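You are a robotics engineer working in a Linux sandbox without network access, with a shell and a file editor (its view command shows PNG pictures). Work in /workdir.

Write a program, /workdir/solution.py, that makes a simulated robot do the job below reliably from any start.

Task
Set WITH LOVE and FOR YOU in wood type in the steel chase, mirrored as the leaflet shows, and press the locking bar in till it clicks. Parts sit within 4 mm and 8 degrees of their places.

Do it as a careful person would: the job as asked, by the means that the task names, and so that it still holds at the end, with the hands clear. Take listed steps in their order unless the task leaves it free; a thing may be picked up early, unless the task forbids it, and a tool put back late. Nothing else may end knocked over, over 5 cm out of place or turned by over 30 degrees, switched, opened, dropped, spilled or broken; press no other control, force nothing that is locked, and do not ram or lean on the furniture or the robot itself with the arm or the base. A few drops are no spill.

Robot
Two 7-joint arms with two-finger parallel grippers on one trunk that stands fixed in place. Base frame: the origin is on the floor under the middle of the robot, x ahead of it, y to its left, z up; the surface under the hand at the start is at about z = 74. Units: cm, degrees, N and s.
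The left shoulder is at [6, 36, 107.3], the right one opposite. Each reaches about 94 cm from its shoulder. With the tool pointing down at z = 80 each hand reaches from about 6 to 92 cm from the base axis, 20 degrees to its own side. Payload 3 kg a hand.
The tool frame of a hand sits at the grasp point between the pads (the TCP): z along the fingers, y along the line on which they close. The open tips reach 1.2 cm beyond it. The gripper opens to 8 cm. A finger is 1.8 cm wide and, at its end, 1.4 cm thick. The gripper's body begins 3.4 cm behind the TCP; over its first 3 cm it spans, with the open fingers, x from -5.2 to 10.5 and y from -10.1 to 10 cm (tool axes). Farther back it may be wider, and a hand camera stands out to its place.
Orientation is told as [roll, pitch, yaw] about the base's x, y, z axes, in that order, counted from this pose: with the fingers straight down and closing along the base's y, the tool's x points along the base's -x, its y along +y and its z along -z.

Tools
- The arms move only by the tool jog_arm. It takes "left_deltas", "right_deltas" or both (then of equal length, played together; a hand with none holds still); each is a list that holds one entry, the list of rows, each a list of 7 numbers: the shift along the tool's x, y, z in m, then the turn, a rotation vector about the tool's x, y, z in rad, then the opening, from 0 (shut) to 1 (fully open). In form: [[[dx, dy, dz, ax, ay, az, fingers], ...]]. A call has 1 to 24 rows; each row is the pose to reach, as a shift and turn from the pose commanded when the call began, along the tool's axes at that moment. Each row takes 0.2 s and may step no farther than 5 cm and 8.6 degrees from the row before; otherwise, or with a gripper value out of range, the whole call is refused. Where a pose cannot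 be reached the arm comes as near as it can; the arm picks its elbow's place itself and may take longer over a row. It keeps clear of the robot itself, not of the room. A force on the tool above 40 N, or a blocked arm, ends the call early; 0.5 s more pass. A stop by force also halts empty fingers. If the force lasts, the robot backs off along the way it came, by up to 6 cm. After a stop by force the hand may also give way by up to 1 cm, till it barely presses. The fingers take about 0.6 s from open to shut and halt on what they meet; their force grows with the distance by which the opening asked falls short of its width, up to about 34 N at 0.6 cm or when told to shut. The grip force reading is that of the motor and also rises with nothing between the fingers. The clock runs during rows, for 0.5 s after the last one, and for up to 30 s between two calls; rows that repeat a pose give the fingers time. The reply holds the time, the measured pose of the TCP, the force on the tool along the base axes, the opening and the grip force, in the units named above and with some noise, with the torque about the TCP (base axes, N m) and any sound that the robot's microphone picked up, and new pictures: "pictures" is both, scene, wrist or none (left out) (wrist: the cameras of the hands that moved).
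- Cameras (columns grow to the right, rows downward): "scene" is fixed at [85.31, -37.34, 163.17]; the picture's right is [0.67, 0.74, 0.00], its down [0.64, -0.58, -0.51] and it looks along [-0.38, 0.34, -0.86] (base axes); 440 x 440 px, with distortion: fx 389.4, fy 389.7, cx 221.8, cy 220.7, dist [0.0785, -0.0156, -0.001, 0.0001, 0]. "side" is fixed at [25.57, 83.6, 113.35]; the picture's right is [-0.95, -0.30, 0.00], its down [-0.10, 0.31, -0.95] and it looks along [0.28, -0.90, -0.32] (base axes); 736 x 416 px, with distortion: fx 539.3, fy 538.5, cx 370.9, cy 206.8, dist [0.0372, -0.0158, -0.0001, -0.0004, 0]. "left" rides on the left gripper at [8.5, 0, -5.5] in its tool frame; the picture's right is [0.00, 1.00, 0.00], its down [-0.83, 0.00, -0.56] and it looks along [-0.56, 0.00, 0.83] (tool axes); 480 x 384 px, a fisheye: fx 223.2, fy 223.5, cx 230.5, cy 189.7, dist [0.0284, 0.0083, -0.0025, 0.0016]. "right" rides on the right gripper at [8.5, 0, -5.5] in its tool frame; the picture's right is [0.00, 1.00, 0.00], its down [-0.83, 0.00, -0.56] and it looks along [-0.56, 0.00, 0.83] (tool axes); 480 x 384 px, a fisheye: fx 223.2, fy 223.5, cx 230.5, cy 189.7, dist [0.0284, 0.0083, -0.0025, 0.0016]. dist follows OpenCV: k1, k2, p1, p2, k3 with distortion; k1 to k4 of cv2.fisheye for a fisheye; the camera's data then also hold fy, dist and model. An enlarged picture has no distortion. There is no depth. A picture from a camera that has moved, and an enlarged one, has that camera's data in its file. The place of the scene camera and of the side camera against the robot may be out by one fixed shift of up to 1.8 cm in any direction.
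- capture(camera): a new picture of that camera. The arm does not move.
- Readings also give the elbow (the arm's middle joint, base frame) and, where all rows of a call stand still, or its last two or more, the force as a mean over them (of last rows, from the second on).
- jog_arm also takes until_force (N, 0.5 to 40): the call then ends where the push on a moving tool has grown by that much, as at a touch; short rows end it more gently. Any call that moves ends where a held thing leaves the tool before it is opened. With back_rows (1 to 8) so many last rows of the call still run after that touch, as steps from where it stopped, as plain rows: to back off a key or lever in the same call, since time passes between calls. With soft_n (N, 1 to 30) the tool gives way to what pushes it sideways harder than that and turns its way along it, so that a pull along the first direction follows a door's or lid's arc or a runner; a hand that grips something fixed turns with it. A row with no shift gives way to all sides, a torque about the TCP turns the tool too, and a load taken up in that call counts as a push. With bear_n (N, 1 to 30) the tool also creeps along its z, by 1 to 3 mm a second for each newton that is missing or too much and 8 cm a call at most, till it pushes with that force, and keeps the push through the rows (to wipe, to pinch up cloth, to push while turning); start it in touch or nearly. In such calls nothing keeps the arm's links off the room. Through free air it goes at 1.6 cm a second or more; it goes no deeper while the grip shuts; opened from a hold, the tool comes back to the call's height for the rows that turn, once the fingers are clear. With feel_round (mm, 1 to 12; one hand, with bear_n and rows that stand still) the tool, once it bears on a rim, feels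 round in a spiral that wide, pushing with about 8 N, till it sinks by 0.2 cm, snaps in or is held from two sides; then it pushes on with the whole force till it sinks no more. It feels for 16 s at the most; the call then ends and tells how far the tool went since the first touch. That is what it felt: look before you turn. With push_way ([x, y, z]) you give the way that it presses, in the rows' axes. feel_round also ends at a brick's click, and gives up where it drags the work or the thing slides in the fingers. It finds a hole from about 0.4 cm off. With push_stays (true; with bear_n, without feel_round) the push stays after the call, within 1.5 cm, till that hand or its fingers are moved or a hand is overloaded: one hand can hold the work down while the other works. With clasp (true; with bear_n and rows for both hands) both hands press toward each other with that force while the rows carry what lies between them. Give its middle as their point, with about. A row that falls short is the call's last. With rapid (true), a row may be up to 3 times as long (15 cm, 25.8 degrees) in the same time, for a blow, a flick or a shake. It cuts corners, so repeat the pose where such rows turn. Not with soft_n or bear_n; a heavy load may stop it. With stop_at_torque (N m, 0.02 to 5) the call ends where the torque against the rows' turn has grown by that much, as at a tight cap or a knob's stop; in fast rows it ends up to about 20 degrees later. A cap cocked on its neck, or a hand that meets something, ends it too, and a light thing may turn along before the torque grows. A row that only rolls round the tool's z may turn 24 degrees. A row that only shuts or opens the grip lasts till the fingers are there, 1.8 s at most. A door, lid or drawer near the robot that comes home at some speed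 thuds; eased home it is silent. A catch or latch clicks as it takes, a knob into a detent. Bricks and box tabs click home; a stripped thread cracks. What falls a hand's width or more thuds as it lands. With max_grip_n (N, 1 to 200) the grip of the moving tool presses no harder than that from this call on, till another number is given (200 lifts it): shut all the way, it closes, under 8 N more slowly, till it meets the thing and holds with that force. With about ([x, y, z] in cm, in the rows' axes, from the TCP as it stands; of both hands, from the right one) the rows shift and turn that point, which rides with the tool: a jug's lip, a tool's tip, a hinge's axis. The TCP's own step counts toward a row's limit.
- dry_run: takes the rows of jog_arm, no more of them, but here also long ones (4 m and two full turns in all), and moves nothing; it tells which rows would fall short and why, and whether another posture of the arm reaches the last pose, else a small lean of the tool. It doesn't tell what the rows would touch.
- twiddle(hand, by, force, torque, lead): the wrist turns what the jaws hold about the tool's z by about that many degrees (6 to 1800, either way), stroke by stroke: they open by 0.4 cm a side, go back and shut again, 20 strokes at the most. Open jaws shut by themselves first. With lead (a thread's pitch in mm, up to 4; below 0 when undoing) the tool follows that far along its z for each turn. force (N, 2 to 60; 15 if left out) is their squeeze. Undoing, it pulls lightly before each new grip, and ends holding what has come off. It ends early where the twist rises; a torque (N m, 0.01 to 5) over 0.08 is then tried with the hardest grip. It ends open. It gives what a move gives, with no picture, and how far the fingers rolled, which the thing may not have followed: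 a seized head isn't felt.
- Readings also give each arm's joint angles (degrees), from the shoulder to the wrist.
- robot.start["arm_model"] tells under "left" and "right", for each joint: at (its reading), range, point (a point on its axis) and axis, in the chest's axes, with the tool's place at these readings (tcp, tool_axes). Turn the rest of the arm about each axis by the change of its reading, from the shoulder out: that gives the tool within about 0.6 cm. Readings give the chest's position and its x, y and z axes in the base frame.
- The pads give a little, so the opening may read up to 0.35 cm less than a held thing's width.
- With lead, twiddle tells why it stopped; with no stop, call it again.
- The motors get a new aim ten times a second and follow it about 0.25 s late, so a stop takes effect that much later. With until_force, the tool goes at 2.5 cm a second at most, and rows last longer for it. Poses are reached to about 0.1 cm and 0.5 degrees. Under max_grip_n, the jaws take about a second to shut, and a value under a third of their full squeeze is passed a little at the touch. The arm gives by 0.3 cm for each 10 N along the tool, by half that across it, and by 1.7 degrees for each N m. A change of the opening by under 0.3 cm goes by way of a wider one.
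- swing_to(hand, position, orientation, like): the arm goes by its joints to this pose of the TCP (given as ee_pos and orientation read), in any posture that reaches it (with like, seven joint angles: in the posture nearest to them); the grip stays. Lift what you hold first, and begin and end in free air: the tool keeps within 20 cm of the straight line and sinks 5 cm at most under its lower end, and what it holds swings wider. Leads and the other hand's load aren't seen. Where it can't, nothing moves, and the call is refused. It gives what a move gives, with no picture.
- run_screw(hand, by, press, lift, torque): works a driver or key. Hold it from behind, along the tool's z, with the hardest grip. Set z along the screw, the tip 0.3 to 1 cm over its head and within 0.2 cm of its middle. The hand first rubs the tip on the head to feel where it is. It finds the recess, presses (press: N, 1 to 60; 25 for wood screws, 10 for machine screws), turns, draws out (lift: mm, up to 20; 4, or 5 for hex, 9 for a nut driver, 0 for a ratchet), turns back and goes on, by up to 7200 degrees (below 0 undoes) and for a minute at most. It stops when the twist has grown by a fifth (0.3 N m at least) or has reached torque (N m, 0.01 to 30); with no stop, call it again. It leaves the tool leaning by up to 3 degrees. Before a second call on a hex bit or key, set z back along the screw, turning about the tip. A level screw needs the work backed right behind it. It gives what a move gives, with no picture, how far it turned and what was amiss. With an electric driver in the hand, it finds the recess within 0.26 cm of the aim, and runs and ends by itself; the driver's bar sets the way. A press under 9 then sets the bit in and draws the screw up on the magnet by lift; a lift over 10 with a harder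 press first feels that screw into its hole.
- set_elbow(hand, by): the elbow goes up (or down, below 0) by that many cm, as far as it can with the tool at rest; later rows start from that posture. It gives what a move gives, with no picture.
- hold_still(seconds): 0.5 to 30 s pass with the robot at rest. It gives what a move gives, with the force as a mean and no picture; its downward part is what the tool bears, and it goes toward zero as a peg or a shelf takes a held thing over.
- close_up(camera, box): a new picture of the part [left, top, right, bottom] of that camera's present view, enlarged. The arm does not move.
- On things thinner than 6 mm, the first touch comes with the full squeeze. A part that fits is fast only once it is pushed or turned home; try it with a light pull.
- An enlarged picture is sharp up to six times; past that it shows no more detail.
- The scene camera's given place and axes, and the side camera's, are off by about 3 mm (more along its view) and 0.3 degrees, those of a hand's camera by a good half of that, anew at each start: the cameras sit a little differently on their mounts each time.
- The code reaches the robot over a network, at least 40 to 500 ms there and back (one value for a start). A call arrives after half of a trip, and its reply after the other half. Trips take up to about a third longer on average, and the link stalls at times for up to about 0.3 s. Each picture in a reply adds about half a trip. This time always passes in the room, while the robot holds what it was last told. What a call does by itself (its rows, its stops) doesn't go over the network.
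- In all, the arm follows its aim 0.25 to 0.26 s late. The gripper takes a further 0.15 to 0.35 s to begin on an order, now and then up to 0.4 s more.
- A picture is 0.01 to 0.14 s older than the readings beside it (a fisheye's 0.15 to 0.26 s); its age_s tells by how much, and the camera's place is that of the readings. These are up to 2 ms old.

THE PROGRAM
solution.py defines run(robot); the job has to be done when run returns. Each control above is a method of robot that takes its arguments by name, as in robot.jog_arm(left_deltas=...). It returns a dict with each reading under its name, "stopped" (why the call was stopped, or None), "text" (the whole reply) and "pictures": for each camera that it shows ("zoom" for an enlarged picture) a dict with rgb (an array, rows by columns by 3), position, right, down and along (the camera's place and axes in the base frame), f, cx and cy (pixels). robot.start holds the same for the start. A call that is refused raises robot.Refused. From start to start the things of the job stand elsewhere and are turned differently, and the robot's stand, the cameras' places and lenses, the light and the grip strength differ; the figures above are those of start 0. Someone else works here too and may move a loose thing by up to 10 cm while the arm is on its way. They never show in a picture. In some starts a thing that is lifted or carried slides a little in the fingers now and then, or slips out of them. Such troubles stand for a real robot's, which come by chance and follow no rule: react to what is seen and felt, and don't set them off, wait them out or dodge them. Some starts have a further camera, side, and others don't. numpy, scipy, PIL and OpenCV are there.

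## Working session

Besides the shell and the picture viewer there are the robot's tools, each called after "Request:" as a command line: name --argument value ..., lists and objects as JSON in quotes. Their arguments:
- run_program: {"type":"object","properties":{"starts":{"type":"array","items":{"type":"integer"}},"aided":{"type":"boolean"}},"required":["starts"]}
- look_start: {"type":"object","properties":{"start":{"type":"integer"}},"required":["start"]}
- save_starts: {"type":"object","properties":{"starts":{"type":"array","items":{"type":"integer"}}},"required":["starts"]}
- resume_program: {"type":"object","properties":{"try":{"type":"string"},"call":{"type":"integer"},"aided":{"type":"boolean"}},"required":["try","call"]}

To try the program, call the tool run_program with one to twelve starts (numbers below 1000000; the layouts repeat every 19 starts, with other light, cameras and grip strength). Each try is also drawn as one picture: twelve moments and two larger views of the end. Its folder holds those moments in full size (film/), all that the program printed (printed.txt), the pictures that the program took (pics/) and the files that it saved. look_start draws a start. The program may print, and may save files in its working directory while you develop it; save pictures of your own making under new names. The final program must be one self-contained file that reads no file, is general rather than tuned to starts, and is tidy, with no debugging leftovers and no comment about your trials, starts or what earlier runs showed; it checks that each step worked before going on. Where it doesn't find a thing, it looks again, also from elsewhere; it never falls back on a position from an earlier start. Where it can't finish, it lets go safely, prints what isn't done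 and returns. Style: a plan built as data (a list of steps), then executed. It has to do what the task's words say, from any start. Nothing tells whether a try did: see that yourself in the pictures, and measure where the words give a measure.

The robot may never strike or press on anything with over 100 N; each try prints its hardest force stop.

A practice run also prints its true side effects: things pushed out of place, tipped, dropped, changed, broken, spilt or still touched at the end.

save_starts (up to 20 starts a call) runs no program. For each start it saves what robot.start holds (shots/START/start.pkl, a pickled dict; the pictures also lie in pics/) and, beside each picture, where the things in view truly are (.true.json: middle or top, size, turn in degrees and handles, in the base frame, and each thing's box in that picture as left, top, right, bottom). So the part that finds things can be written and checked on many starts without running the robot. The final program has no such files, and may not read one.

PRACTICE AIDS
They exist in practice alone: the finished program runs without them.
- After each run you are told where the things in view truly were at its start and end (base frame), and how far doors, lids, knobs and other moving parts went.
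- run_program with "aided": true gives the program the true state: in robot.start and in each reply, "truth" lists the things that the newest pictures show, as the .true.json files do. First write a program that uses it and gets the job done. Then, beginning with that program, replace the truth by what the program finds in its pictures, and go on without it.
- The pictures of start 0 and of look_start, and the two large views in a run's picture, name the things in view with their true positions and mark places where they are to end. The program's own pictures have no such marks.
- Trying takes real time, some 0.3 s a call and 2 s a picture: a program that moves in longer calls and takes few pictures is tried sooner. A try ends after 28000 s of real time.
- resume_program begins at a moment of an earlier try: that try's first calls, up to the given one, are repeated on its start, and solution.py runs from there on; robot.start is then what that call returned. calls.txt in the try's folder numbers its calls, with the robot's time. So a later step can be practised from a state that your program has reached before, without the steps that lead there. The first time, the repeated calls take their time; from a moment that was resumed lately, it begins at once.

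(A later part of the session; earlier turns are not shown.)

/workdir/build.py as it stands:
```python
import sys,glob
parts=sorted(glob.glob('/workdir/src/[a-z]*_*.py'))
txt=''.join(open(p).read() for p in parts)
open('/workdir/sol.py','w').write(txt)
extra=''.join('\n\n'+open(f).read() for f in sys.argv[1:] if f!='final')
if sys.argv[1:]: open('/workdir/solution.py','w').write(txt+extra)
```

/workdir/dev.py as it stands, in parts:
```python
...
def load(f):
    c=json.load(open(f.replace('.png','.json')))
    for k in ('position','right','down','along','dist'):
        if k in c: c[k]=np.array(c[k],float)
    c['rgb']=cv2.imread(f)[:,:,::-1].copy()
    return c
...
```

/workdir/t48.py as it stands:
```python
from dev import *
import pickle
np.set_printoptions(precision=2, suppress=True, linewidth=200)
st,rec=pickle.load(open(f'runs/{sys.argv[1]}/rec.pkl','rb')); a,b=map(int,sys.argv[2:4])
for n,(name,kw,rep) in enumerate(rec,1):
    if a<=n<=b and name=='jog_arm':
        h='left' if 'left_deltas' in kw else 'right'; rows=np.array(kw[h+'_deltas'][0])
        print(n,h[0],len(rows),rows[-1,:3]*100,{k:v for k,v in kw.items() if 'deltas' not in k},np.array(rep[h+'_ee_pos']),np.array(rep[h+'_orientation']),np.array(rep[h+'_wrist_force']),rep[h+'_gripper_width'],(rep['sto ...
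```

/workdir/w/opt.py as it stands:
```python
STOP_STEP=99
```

```bash
cd /workdir && cat src/l_set.py
```

```text
# ---------------------------------------------------------------- the job

@dataclass
class Step:
    """A part and its place in the chase's frame."""
    sort: str
    x: float
    y: float = 0.0
    ends_line: bool = False

    @property
    def aside(self):
        """How far beside its place the part is brought in, so as not to pass over the type."""
        return {SPACING_BAR: 0.0, LOCKING_BAR: 2.0}.get(self.sort, 2.8 * np.sign(self.x))

    def places(self, chase, thing):
        """The poses in which a thing is home."""
        home = np.array([self.x, self.y, thing.half[2] - CHASE_DEPTH])
        return [chase @ Pose(home, turn('z', -90) @ alike) for alike in look_alikes(thing)]

    def is_met_by(self, chase, thing):
        """The far line may stand out a little: the locking bar pushes it home."""
        play, askew = (FAR_PLAY, 13) if self.x == FAR_LINE else ((0, 0), 7)
        for place in self.places(chase, thing) if thing.sort == self.sort else ():
            off = (thing.pose.p - place.p) @ chase.R
            off[0] -= np.clip(off[0], *play)
            if np.linalg.norm(off) < 0.38 and angle_between(thing.pose.R, place.R) < askew:
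                return True
        return False

    def holds(self):
        """Where the tool may be when the part is home: offset, height over the bed, and yaw."""
        if self.sort == SPACING_BAR:
            return [(np.array([0, -along * np.sign(yaw), 0]), 1.5, yaw)
                    for along in (1, 2.5, -1, 4, -3) for yaw in (90, -90)]
        if self.sort == LOCKING_BAR:
            return [(np.array([0.25, 0, 0]), 2.75, yaw) for yaw in (0, 180)]
        off_neighbour = max(0, FINGER_WIDTH / 2 + 0.25 - body_half(self.sort)[0])
        return [(np.array([0, off_neighbour, 0]), 2.6, yaw) for yaw in (90, -90)]


def line(sorts, x):
    """The steps for a line. Seen from the robot it runs from right to left, as type does."""
    widths = np.array([2 * body_half(sort)[0] for sort in sorts])
    gap = (2 * CHASE_INSIDE[1] - widths.sum()) / (len(sorts) + 1)
    middles = np.cumsum(widths + gap) - widths / 2 - CHASE_INSIDE[1]
    return [Step(sort, x, y, y == middles[-1]) for sort, y in zip(sorts, middles)]


PLAN = [
    Step(SPACING_BAR, NOTCH_X),
    *line([*'WITH', SPACE, *'LOVE'], FAR_LINE),
    *line([HEART, *'FOR', SPACE, *'YOU', HEART], NEAR_LINE),
    Step(LOCKING_BAR, LOCKING_X),
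]
WANTED = {step.sort for step in PLAN} - BARS.keys()


class Typesetter(Looker):
    def __init__(self, robot):
        super().__init__(robot)
        self.troubles = Trouble, robot.Refused
        self.setbacks = []  # the step at which each came
        self.is_locked = False

    def is_home(self, thing, steps):
        if thing.sort == LOCKING_BAR:
            return self.is_locked and PLAN[-1] in steps
        return any(step.is_met_by(self.bench.chase, thing) for step in steps)

    def open_steps(self):
        things = self.bench.things if self.bench else []
        return [step for step in PLAN if not any(self.is_home(thing, [step]) for thing in things)]

    def loose(self):
        return [thing for thing in self.bench.things if not self.is_home(thing, PLAN)]

    def choose(self, sort):
        """The loose thing that is most likely of this sort and the least trouble."""
        def doubt(thing):
            rivals = [rival.sort for rival in thing.rivals]
            if thing.sort == sort:
                is_tipped, is_stray = thing.pose.R[2, 2] < 0.99, thing in self.bench.in_chase()
                return bool(rivals) + 0.5 * is_tipped - 2 * is_stray
            return 2 if sort in rivals else np.inf

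        def study_the_like():
            for thing in self.loose():
                if sort in SORTS and thing.sort in SORTS and not thing.is_studied:
                    is_as_wide = abs(thing.half[0] - body_half(sort)[0]) < 0.16
                    if is_as_wide and thing in self.bench.things:
                        self.study(thing)

        for search in (lambda: None, self.survey, study_the_like):
            search()
            best = min(self.loose(), key=doubt, default=None)
            if best and doubt(best) < np.inf:
                return best
        lying = [thing for thing in self.loose() if not thing.upright and sort in SORTS]
        if not lying:
            raise Trouble(f'no {sort} was found')
        return min(lying, key=lambda thing: abs(thing.half[0] - body_half(sort)[0]))

    def first_in_reach(self, carries):
        return next((carry for carry in itertools.islice(carries, 12)
                     if self.reaches(carry.hand, carry.stops())), None)

    def pick(self, carry):
        hand, thing = carry.hand, carry.thing
        hand.opening = carry.opening
        self.travel(hand, away(carry.take, HOVER))
        if not self.confirm(hand, thing):
            self.study(thing)
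            return False
        if not fit_fingers(self.bench, carry, slack=0.07):
            return False
        hand.opening, take = carry.opening, carry.take
        if not hand.can_follow(carry.stops()):
            hand.awkward.append(take)
            return False
        hand.settle(away(take, 2.2))
        if hand.feel(take):
            hand.awkward.append(take)
            raise Trouble(f'the fingers met something on the way to the {thing.sort}')
        hand.settle(take)
        hand.set_opening(0)
        hand.jog_still(2)
        if not width_along(thing, carry.load.R[1]) - 0.45 < hand.width < carry.opening - 0.2:
            hand.set_opening(carry.opening)
            raise Trouble(f'the fingers did not get hold of the {thing.sort}')
        self.bench.things.remove(thing)
        missed = hand.pose.into(take.p) * (1, 0, 1)
        hand.load, hand.origin = replace(thing, pose=carry.load.shifted(missed)), thing.pose
        hand.move(away(take, 1.5), away(take, HOVER), step=1.5)
        return True

    def let_go(self, hand, opening):
        """Opens the fingers and lifts them clear. Gives the thing as it was left."""
        thing, hand.load = hand.held(), None
        self.bench.things.append(thing)
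        hand.set_opening(hand.width - 0.4)  # eases the grip first
        hand.set_opening(opening)
        hand.move(away(hand.aim, 2), step=0.6)
        hand.move(away(hand.aim, HOVER - 2))
        return thing

    def put_down(self, hand, target):
        """Puts the load down on the mat and looks how it has come to lie."""
        self.travel(hand, (target @ hand.load.pose.inverse()).raised(HOVER - 1))
        hand.move((target @ hand.load.pose.inverse()).raised(2.5))
        hand.feel(hand.aim.raised(-3.2), force=2.5)
        thing = self.let_go(hand, hand.width + 1.2)
        if thing.sort in BARS:
            self.bench.things.remove(thing)  # the next survey finds it
        else:
            for block in self.study(thing):
                block.stagings = thing.stagings + 1

    def way_to_stage(self, thing):
        """A carry that brings a thing into the open, and face up if that can be done as well."""
        hands = self.hands_for(thing.pose.p)
        sure_of_face = all(rival.pose.R[:, 2] @ thing.pose.R[:, 2] > 0.8 for rival in thing.rivals)
        for flip in (True, False):
            if not flip or not thing.upright and (sure_of_face or thing.stagings):
                carry = self.first_in_reach(staging_carries(self.bench, hands, thing, flip))
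                if carry:
                    return carry
        return None

    def draw_out(self, bar):
        """Bears on the spacing bar with shut fingers and draws it to where it can be taken."""
        hand = self.hands_for(bar.pose.p)[0]
        way = next(ways_to_draw(self.bench, self.hands, bar, PLAN[0]), None)
        overs = [Pose(bar.pose.p + UP * HOVER, tool_axes(heading(bar.pose.R[:, 0]) + side))
                 for side in (90, -90)]
        hand.opening = 0
        if way is None or not self.stand_at(hand, sorted(overs, key=lambda p: abs(hand.twist(p)))):
            return False
        self.confirm(hand, bar)
        top = Pose(bar.pose.p + UP * (bar.half[2] + TIP), hand.aim.R)
        hand.settle(top.raised(1.5))
        if not hand.feel(top.raised(-0.5)):
            raise Trouble(f'the {bar.sort} was not felt')
        start = hand.aim
        hand.jog([start] * 4 + hand.path(start, [start.shifted(way)], step=0.25), bear_n=6)
        hand.move(hand.aim.raised(HOVER - 2), step=0.6)
        bar.pose = bar.pose.shifted(way)
        self.confirm(hand, bar)
        return True

    def stage(self, thing):
        """Brings a thing into the open or, if that can't be done, one of its neighbours."""
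        def distance(other):
            return box_distance(other.pose.p, thing.pose, thing.half)

        if thing.sort == SPACING_BAR and self.draw_out(thing):
            return
        for block in sorted(self.loose(), key=distance):
            in_the_way = block.sort in WANTED and distance(block) < 6 and not block.stagings
            if in_the_way or block is thing and not (block.sort in BARS and block.upright):
                carry = self.way_to_stage(block)
                if carry:
                    if self.pick(carry):
                        self.put_down(carry.hand, carry.target)
                    return
        raise Trouble(f'there is no way to take hold of the {thing.sort}')

    def fetch(self, step):
        """Gets the part of a step into a hand, held so that it can go in."""
        for _ in range(8):
            thing = self.choose(step.sort)
            strays = [other for other in self.loose() if other is not thing
                      and other in self.bench.in_chase() and other.sort in SORTS]
            carry = not strays and thing.sort == step.sort and self.first_in_reach(
                setting_carries(self.bench, self.hands_for(thing.pose.p), thing, step))
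            if not carry:
                self.stage([*strays, thing][0])
            elif self.pick(carry):
                return carry
        raise Trouble(f'the {step.sort} could not be taken up the right way')

    def over(self, carry, x, y, z, yaw=0.0):
        """The tool's pose that has the load at an offset from its place, in the chase's axes."""
        place = carry.target.shifted(self.bench.chase.R @ (x, y, z))
        return Pose(place.p, turn('z', yaw) @ place.R) @ carry.hand.load.pose.inverse()

    def height(self, carry):
        """How high the load is over its place."""
        return carry.hand.held().pose.p[2] - carry.target.p[2]

    def bring_over(self, step, carry):
        """Brings the load near its place, and from there checks it and the chase."""
        hand = carry.hand
        self.travel(hand, self.over(carry, step.aside, 0, HOVER - 1.5))
        self.look_in_hand(hand)
        if step not in self.setbacks and step.sort != LOCKING_BAR:  # else it has just been seen
            if not shows_chase(hand.capture(), self.bench.chase, [*self.bench.things, hand.held()]):
                raise Trouble('the chase is not where it was')

    def wiggle(self, carry, y, offsets, depth):
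        """Bears lightly on the load and works it about till it is down to a depth."""
        hand = carry.hand
        for first in range(0, len(offsets), 4):
            level = self.height(carry)
            if depth < level < 2 * CHASE_DEPTH:
                hand.jog([self.over(carry, dx, y + dy, level, yaw)
                          for dx, dy, yaw in offsets[first:first + 4] for _ in range(2)], bear_n=4)
        if 0.15 < self.height(carry) < 2 * CHASE_DEPTH:
            hand.jog([self.over(carry, 0, y, self.height(carry))] * 6, bear_n=7)
        if self.height(carry) > BELOW_RIM:
            raise Trouble(f'the {hand.load.sort} does not go down into the chase')

    def leave_in_place(self, step, hand, opening):
        """Lets go of the load and checks that it sits in its place."""
        thing = self.let_go(hand, opening)
        is_seen = self.bench.measure(thing, self.close_views(hand, thing))
        if not is_seen and thing.sort in BARS:
            self.bench.things.remove(thing)
        if not is_seen or not step.is_met_by(self.bench.chase, thing):
            raise Trouble(f'the {thing.sort} does not sit in its place')

    def lay_spacing_bar(self, step, carry):
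        hand = carry.hand
        self.bring_over(step, carry)
        hand.settle(self.over(carry, 0, 0, 1.7), 0.04)
        hand.feel(self.over(carry, 0, 0, -0.3), step=0.1)
        self.wiggle(carry, 0, spiral(0.25, 0.25, 0.8, 96), depth=0.25)
        self.leave_in_place(step, hand, 3.0)

    def set_block(self, step, carry):
        """Comes down a little aside of the neighbour, and then closes up to it."""
        hand, ledge = carry.hand, CHASE_DEPTH + 0.2
        self.bring_over(step, carry)
        ahead = carry.target.p + self.bench.chase.R @ (0, hand.load.half[0] + 0.6, 1)
        gap = 0.5 * (self.bench.room(ahead[None]) > 0.3)
        aside, entry = -0.15 * (step.x < 0), -0.12 if step.ends_line else gap
        hand.settle(self.over(carry, aside, gap, 3.1))
        if not hand.feel(self.over(carry, aside, gap, ledge)):
            hand.feel(self.over(carry, 0, entry, ledge), force=8, step=0.15)
            hand.feel(self.over(carry, 0, entry, -0.3), step=0.15)
        self.wiggle(carry, entry, spiral(0.25, 0.25, 0, 40), depth=BELOW_RIM)
        hand.feel(self.over(carry, 0, 0, self.height(carry) + 0.04), force=8, step=0.1)
        self.leave_in_place(step, hand, BLOCK_DEPTH + 0.4)

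    def lock(self, step, carry):
        """Comes down behind the far line, pushes that home with the bar, and presses the bar in."""
        hand, ledge = carry.hand, CHASE_DEPTH + 0.25
        self.bring_over(step, carry)
        hand.settle(self.over(carry, step.aside, 0, 2.9))
        if hand.feel(self.over(carry, step.aside, 0, ledge)):
            raise Trouble(f'the {step.sort} met something on its way down')
        hand.feel(self.over(carry, -0.08, 0, ledge), force=4, step=0.12)
        for block in self.bench.in_chase():
            stands_out = self.bench.chase.into(block.pose.p)[0] - FAR_LINE - FAR_PLAY[0]
            block.pose = block.pose.shifted(-self.bench.chase.R[:, 0] * max(stands_out, 0))
        hand.settle(self.over(carry, 0, 0, ledge), 0.04)
        hand.heard = None
        hand.feel(self.over(carry, 0, 0, -0.3), step=0.1)
        self.wiggle(carry, 0, spiral(0.15, 0.25, 0.6, 48), depth=0.6)
        for force in (15, 22, 30, 30):
            if hand.heard in (None, 'pop'):
                hand.jog([hand.aim] * 8, bear_n=force)
        if hand.heard in (None, 'pop'):
            raise Trouble(f'the {step.sort} did not click')
        self.is_locked = True
        hand.jog([hand.aim] * 4, bear_n=3)
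        self.let_go(hand, 3.5)

    def carry_out(self, step):
        if step.sort == LOCKING_BAR:
            self.inspect_form()
            if self.open_steps() != [step]:
                raise Trouble('a block has come out of its place')
        actions = {SPACING_BAR: self.lay_spacing_bar, LOCKING_BAR: self.lock}
        actions.get(step.sort, self.set_block)(step, self.fetch(step))
        for hand in self.hands:
            hand.awkward.clear()

    def put_aside(self, hand):
        """Puts the load on a free spot of the mat, or else back where it lay."""
        thing = hand.held()
        carry = Carry(hand, thing, hand.load.pose.inverse(), hand.load.pose, None, hand.width)
        flat = least_turn(nearest_axis(thing.pose.R, UP), UP) @ thing.pose.R
        for axes, spot in itertools.product((flat, hand.origin.R), free_spots(self.bench, thing)):
            if fit_landing(self.bench, carry, axes, [spot]) and hand.can_follow(carry.stops()[-2:]):
                return self.put_down(hand, carry.target)
        return self.put_down(hand, hand.origin)

    def clear_hands(self):
        """Lifts the hands off whatever they were at, and puts down what they hold."""
        for hand in self.hands:
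            if self.room(hand, hand.aim) < 1.5:
                hand.move(away(hand.aim, 4), step=0.6)
            if hand.load:
                self.put_aside(hand)

    def look_into_place(self, step):
        """Finds out whether the block of a step has fallen into its place."""
        bench, block = self.bench, Block(step.sort, None)
        hand, block.pose = self.hands_for(bench.chase.p)[0], step.places(bench.chase, block)[0]
        is_vacant = bench.room(block.pose.p[None]) > 0.3
        if is_vacant and self.stand_by_chase(hand, (3, step.y * hand.side, 9), 0):
            is_seen = bench.measure(block, self.close_views(hand, block))
            if is_seen and step.is_met_by(bench.chase, block):
                bench.things.append(block)

    def take_stock(self):
        """Finds out, with empty hands, where everything is."""
        if not self.bench:
            self.find_fixtures()
        self.clear_hands()
        self.measure_chase()
        self.inspect_form()
        for step in self.open_steps():
            if step in self.setbacks and step.sort in SORTS:
                self.look_into_place(step)
        self.survey()

    def work(self):
        """Carries out the first open step till none is left, taking stock after each setback."""
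        stock_is_due = True
        while not self.is_locked:
            try:
                if stock_is_due:
                    self.take_stock()
                    stock_is_due = False
                self.carry_out(self.open_steps()[0])
            except self.troubles as trouble:
                print(f'Trouble: {trouble}.')
                stock_is_due = True
                self.setbacks += self.open_steps()[:1]
                if any(self.setbacks.count(step) > MOST_SETBACKS for step in self.setbacks):
                    return
        self.inspect_form()

    def leave_off(self):
        """Ends with the hands empty and clear."""
        for hand in self.hands:
            with contextlib.suppress(*self.troubles):
                self.clear_hands()
            if hand.load:
                with contextlib.suppress(*self.troubles):
                    hand.feel(hand.aim.raised(TABLE_HEIGHT - hand.aim.p[2]))
                    self.let_go(hand, hand.width + 1.2)
            with contextlib.suppress(*self.troubles):
                self.park(hand)


def spiral(x, y, yaw, count):
    """Offsets that swing wider and wider in x, y and yaw, each at its own pace."""
    paces, swings = np.array([1.3, 0.47, 0.8]), np.array([x, y, yaw])
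    return [(0.25 + 0.75 * k / count) * swings * np.sin(paces * k) for k in range(1, count + 1)]


def run(robot):
    setter = Typesetter(robot)
    for part in (setter.work, setter.leave_off):
        try:
            part()
        except setter.troubles as trouble:
            print(f'Stopped: {trouble}.')
        if not setter.bench:
            break
    left = [step.sort for step in setter.open_steps()]
    print(f'Not in place: {", ".join(left)}.' if left else 'Both lines are set and locked.')
```

```bash
cd /workdir && ./lq 021_start104 195 235 220; python3 t48.py 021_start104 205 224; sed -n 215,223p runs/021_start104/calls.txt | cut -c1-400
```

```text
198 = True locking bar@[34.7 -6.6 75.2] tilt16 yaw102 mf 0.0
209 > put_down right [ 38.4 -13.9 76.2] yaw-90 roll69.3
213 jog 2.5} [ 35.9 -13.9 76.9] [ 0.1 55. -179.9] F [0. 0.2 0.4] w 1.5 STOP13
218 TIPPED
218 > survey
219 jog {} [ 35.8 -15.9 84.1] [ -0.4 52.2 169.7] F [-0.1 0.9 -0.1] w 7.9 STOP3
220 !! the right hand met something on its way
220 > survey
205 r 2 [ 0.01  0.01 -0.03] {} [33.73 -6.64 78.06] [ -4.  -29.6  14.8] [-0.6  0.4  0. ] 3.21 
206 r 2 [ 0.   -0.01  0.03] {} [33.77 -6.68 77.97] [ -4.  -29.6  14.7] [-0.2  0.6  0.2] 3.21 
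207 r 1 [0. 0. 0.] {} [33.77 -6.69 77.96] [ -4.  -29.6  14.7] [-0.4  0.1 -0.6] 1.52 
208 r 2 [0. 0. 0.] {} [33.77 -6.69 77.96] [ -4.  -29.6  14.7] [ 1.2 -0.2 -0.4] 1.52 
209 r 8 [-2.98  0.01 -5.22] {} [33.64 -6.33 84.  ] [ -4.  -29.6  14.7] [ 0.4 -0.4 -0.8] 1.52 
210 r 20 [ 0.54 -6.77  1.68] {} [ 35.57 -12.91  82.74] [ -0.5  44.1 158.1] [ 1.1  0.3 -1. ] 1.52 
211 r 4 [0.32 0.82 0.57] {} [ 35.83 -13.88  82.49] [   0.3   55.  -179.7] [-0.2 -0.2 -0.7] 1.52 
212 r 2 [-2.05  0.01  1.43] {} [ 35.84 -14.    80.02] [   0.2   55.  -179.8] [0.  0.1 0.6] 1.52 
213 r 13 [-2.62 -0.    1.84] {'until_force': 2.5} [ 35.9  -13.94  76.93] [   0.1   55.  -179.9] [0.  0.2 0.4] 1.52 stopped in row 13 
214 r 1 [0. 0. 0.] {} [ 35.91 -13.94  76.93] [   0.1   55.  -179.9] [-0.3 -0.6  0.3] 1.52 
215 r 1 [0. 0. 0.] {} [ 35.82 -13.89  76.92] [   0.1   55.1 -179.9] [-0.4  0.6  0.1] 1.53 
216 r 1 [0. 0. 0.] {} [ 35.82 -13.89  76.92] [   0.1   55.1 -179.9] [-0.3 -0.7 -0.2] 2.74 
217 r 5 [ 1.64  0.   -1.15] {} [ 35.85 -13.94  78.93] [   0.1   55.  -179.9] [-0.2  0.3 -0.1] 2.74 
218 r 2 [ 3.28  0.   -2.29] {} [ 35.94 -13.91  82.95] [   0.1   55.  -179.9] [0.  0.5 0.1] 2.74 
219 r 20 [16.17 33.83 -7.75] {} [ 35.83 -15.93  84.14] [ -0.4  52.2 169.7] [-0.1  0.9 -0.1] 7.99 stopped in row 3 (
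220 r 1 [-0.97 -1.71  0.45] {} [ 35.94 -14.29  83.01] [ -0.2  52.1 169.8] [-0.7 -0.4  0.4] 7.99 
221 r 20 [19.8  33.89 -4.69] {} [ 38.33 -49.18 101.37] [ 0.1  4.5 15.2] [-0.3  0.3  0.3] 7.99 
222 r 3 [ 2.17 -2.41 -1.66] {} [ 37.06 -52.   103.25] [0.1 0.1 0.1] [0.5 0.3 0.2] 7.99 
224 r 9 [-0.41 32.52  5.2 ] {} [ 37.5  -19.51  98.09] [0.1 0.2 0.1] [ 0.2 -0.8  0.5] 7.99 
215 335.7 s jog_arm
216 337.1 s jog_arm
217 339.0 s jog_arm
218 340.2 s jog_arm
219 342.4 s jog_arm
220 343.5 s jog_arm
221 348.4 s jog_arm
222 349.8 s jog_arm
223 350.1 s dry_run
```

```bash
cd /workdir && python3 - <<'E'
import pickle
st,rec=pickle.load(open('runs/021_start104/rec.pkl','rb'))
for k in (217,218,219):
    print(k+1, rec[k][0], rec[k][2]['text'][:900]); print()
E
cat runs/021_start104/printed.txt; ls runs/021_start104 runs/021_start104/film; grep -n "T@" runs/021_start104/log.txt | head
```

```text
218 jog_arm t: 340.2
left_ee_pos: [36.99, 51.98, 103.29]
left_orientation: [-0.2, 0.1, 0.0]
left_wrist_force: [-0.4, 0.1, -0.5]
left_torque: [0.02, -0.01, -0.02]
left_gripper_width: 8.01
left_gripper_force: 0.1
left_joint angles: [-11.3, -34.5, -15.8, 156.5, -10.3, 57.6, -18.8]
left_elbow: [-5.61, 36.08, 137.92]
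right_ee_pos: [35.94, -13.91, 82.95]
right_orientation: [0.1, 55.0, -179.9]
right_wrist_force: [0.0, 0.5, 0.1]
right_torque: [-0.02, 0.0, 0.01]
right_gripper_width: 2.74
right_gripper_force: 0.1
right_joint angles: [-38.4, 33.1, 77.2, 166.5, -131.5, 73.4, -30.2]
right_elbow: [25.59, -41.32, 132.99]
right joints allow a turn about the tool's z of: [180.0, -190.0]
chest position: [-0.01, 0.01, 107.32]
chest axes: [[1.0, -0.0001, -0.0001], [0.0001, 1.0, 0.0], [0.0001, 0.0, 1.0]]

219 jog_arm t: 342.4
left_ee_pos: [36.97, 51.99, 103.32]
left_orientation: [-0.2, 0.0, 0.0]
left_wrist_force: [-0.4, 1.1, 0.4]
left_torque: [-0.07, -0.02, -0.01]
left_gripper_width: 8.01
left_gripper_force: 0.1
left_joint angles: [-11.3, -34.6, -15.8, 156.5, -10.4, 57.6, -18.8]
left_elbow: [-5.61, 36.08, 137.92]
right_ee_pos: [35.83, -15.93, 84.14]
right_orientation: [-0.4, 52.2, 169.7]
right_wrist_force: [-0.1, 0.9, -0.1]
right_torque: [-0.03, 0.0, 0.03]
right_gripper_width: 7.99
right_gripper_force: 0.1
right_joint angles: [-20.3, 4.2, 66.1, 164.2, -113.2, 48.7, -18.1]
right_elbow: [13.97, -30.95, 138.42]
right joints allow a turn about the tool's z of: [130.0, -190.0]
chest position: [-0.05, 0.04, 107.32]
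chest axes: [[1.0, 0.0, 0.0004], [0.0, 1.0, -0.0003], [-0.0004, 0.0003, 1.0]]
stops so far: 1
stopped in row 3 (right hand): the arm was blocked (arm near the robot's body); the commanded pose i

220 jog_arm t: 343.5
left_ee_pos: [36.99, 51.93, 103.29]
left_orientation: [-0.2, 0.1, 0.0]
left_wrist_force: [0.1, 0.4, 1.1]
left_torque: [-0.02, -0.01, -0.01]
left_gripper_width: 8.01
left_gripper_force: 0.1
left_joint angles: [-11.3, -34.6, -15.8, 156.5, -10.4, 57.6, -18.8]
left_elbow: [-5.61, 36.08, 137.92]
right_ee_pos: [35.94, -14.29, 83.01]
right_orientation: [-0.2, 52.1, 169.8]
right_wrist_force: [-0.7, -0.4, 0.4]
right_torque: [0.01, -0.02, 0.0]
right_gripper_width: 7.99
right_gripper_force: 0.0
right_joint angles: [-17.4, 13.2, 64.2, 161.9, -113.3, 56.7, -20.0]
right_elbow: [18.05, -32.09, 137.28]
right joints allow a turn about the tool's z of: [180.0, -190.0]
chest position: [-0.02, 0.01, 107.32]
chest axes: [[1.0, 0.0, 0.0], [0.0, 1.0, 0.0], [0.0, 0.0, 1.0]]
stops so far: 1

Not in place: spacing bar, W, I, T, H, space, L, O, V, E, heart, F, O, R, space, Y, O, U, heart, locking bar.
runs/021_start104:
calls.txt
film
film.png
log.txt
pics
printed.txt
rec.pkl
solution.py
state_end.pkl

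runs/021_start104/film:
00_0s.png
01_28s.png
02_53s.png
03_80s.png
04_106s.png
05_158s.png
06_189s.png
07_238s.png
08_306s.png
09_390s.png
10_460s.png
11_558s.png
61:[ 261  411.8]  = [T@[ 32.76 -12.84  75.26] tilt90 yaw90.0] mf 0.08
64:[ 261  411.8]      T@[ 32.76 -12.84  75.26] tilt90 yaw90.0
```

```bash
cd /workdir && grep -l "near the robot" runs/*/log.txt; grep -h "blocked" runs/*/log.txt | cut -c1-220 | head -20; echo; grep -h '!!' runs/01[789]*/log.txt | sed 's/.*!! //' | sed -E 's/the (W|I|T|H|L|O|V|E|F|R|Y|U|heart|space) /the X /' | sort | uniq -c | sort -rn
echo "RANDOM_DROPS=(list(range(0,20)),2)" > w/opt.py; python3 build.py dbg.py w/opt.py; OMP_NUM_THREADS=1 timeout 550 python3 mock.py 012_start6 012_start9:0.03 | tail
```

```text
runs/021_start104/log.txt
[ 219  342.4]    jog {} [ 35.83 -15.93  84.14] [ -0.4  52.2 169.7] F [-0.1  0.9 -0.1] w 7.99 stopped in row 3 (right hand): the arm was blocked (arm near the robot's body); the comman

     29 the X is not where it was
     25 the X slipped out of the fingers
      5 the X has slid in the fingers
      4 the locking bar slipped out of the fingers
      4 the fingers met something on the way to the W
      3 the fingers met something on the way to the R
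      3 the X could not be taken up the right way
      2 there is no way to take hold of the I
      2 the spacing bar slipped out of the fingers
      2 the right arm does not reach where it was sent
      2 the chase is not where it was
      2 the X does not go down into the chase
      1 the fingers met something on the way to the O
      1 the fingers did not get hold of the O
      1 the fingers did not get hold of the I
      1 no Y was found
Trouble: no V was found.
012_start6 ['V', 'E', 'heart', 'F', 'O', 'R', 'space', 'Y', 'O', 'U', 'heart', 'locking bar'] sim 422 cpu 5 over type, detours [0, 4]
Trouble: the W slipped out of the fingers.
Trouble: the space slipped out of the fingers.
Trouble: the L slipped out of the fingers.
Trouble: the O slipped out of the fingers.
Trouble: the O slipped out of the fingers.
Trouble: the O slipped out of the fingers.
Trouble: the U slipped out of the fingers.
012_start9 [] sim 1072 cpu 12 over type, detours [0, 7]
```

```bash
cd /workdir && cat mock.py | head -120
```

```text
"""control-flow test with a kinematic fake robot; perception is stubbed"""
import sys,time,pickle,copy
import dev, solution as sol
sys.modules['sol']=sol
from solution import *
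from solution import _Proxy,_S,_d
class Fake:
    class Refused(Exception): pass
    def __init__(s,st): s.start=st; s.rep={k:v for k,v in st.items() if k!='pictures'}; s.t=0; s.T=None; s.rng=np.random.default_rng(1); s.p_drop=0
    def out(s,stopped=None,**k): return {**s.rep,'t':s.t,'stopped':stopped,'text':'','pictures':{},**k}
    def dry_run(s,**k): return {'text':'every row is in reach'}
    def swing_to(s,hand,position,orientation,like): s.rep[hand+'_ee_pos']=position; s.rep[hand+'_orientation']=orientation; return s.out()
    def jog_arm(s,until_force=None,bear_n=None,**k):
        (key,rows),=k.items(); h=key[:-7]; hand=getattr(s.T,h); rows=np.array(rows[0]); assert len(rows)<=24
        prev=np.zeros(6)
        for r in rows:
            assert np.linalg.norm(r[:3]-prev[:3])<=0.05 and angle_between(from_rotvec(r[3:6]),from_rotvec(prev[3:6]))<=8.6,(r,prev); prev=r
        p=hand.aim@Pose(rows[-1,:3]*100,from_rotvec(rows[-1,3:6])); stop=None; s.t+=0.2*len(rows)+0.7
        if until_force and hand.load:
            t=replace(hand.load,pose=p@hand.load.pose); low=t.pose.out(box_corners(t.half))[:,2].min(); f=float(s.T.bench.floor(t.pose.p))
            if low<f: p=p.raised(f-low); stop='touch'
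        w=rows[-1,6]*8
        if hand.load: w=max(w,hand.width) if s.rng.random()>s.p_drop else 0; 
        elif w==0: w=s.want
        if hand.load and w==0: s.lost=hand.origin,hand.load
        s.rep.update({h+'_ee_pos':p.p,h+'_orientation':Rotation.from_matrix(p.R@DOWNWARD.T).as_euler('xyz',degrees=True),h+'_gripper_width':w,h+'_wrist_force':[0,0,0]})
        return s.out(stop,**({'heard':'snap'} if bear_n and bear_n>20 else {}))
def go(run,p_drop=0):
    st=dev.recorded(run)[0]; F=Fake(st); F.p_drop=p_drop; F.lost=None
    T=Typesetter(_Proxy(F)); F.T=T; T.bench=b=dev.state(run,0)[1]
    T.measure_chase=lambda:None
    def survey():
        if F.lost: b.things.append(replace(F.lost[1],pose=F.lost[0])); F.lost=None
    T.survey=survey
    def study(t):
        R=least_turn(nearest_axis(t.pose.R,UP),UP)@t.pose.R; t.pose=Pose(np.r_[t.pose.p[:2],b.floor(t.pose.p)+np.abs(R[2])@t.half],R); t.rivals=(); return [t]
    T.study=study; T.confirm=lambda h,t:True; T.look_in_hand=lambda h:None; T.close_views=lambda h,t:[]; Bench.measure=lambda s,t,v:t in s.things
    sol.FILM=(); sol.DROPS={}; sol.shows_chase=lambda *a:True; Hand.capture=lambda s:None
    pick=T.pick
    def p(c): F.want=KNOB_WIDTH if c.thing.sort==LOCKING_BAR else 2*np.abs(c.load.R[1])@c.thing.half; return pick(c)
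    T.pick=p; over=[0,0]; mv=Hand.move; tr=T.travel
    def travel(h,g):
        def move(*r): over[0]+=bool(T.passes_over_type(h,list(r))); over[1]+=len(r)>1; return mv(h,*r)
        h.move=move
        try: tr(h,g)
        finally: del h.move
    T.travel=travel
    t=time.time(); T.work(); T.leave_off(); print(run,[s.sort for s in T.open_steps()],'sim',round(F.t),'cpu',round(time.time()-t),'over type, detours',over)
import os; os.makedirs('w/mock',exist_ok=True)
_o=open
sol.open=lambda f,m='r':_o('w/mock/'+f,m)
for a in sys.argv[1:]:
    r,_,p=a.partition(':'); go(r,float(p or 0))
```

```bash
cd /workdir && cp -r src w/bak/src_022
```

```text
(no output)
```

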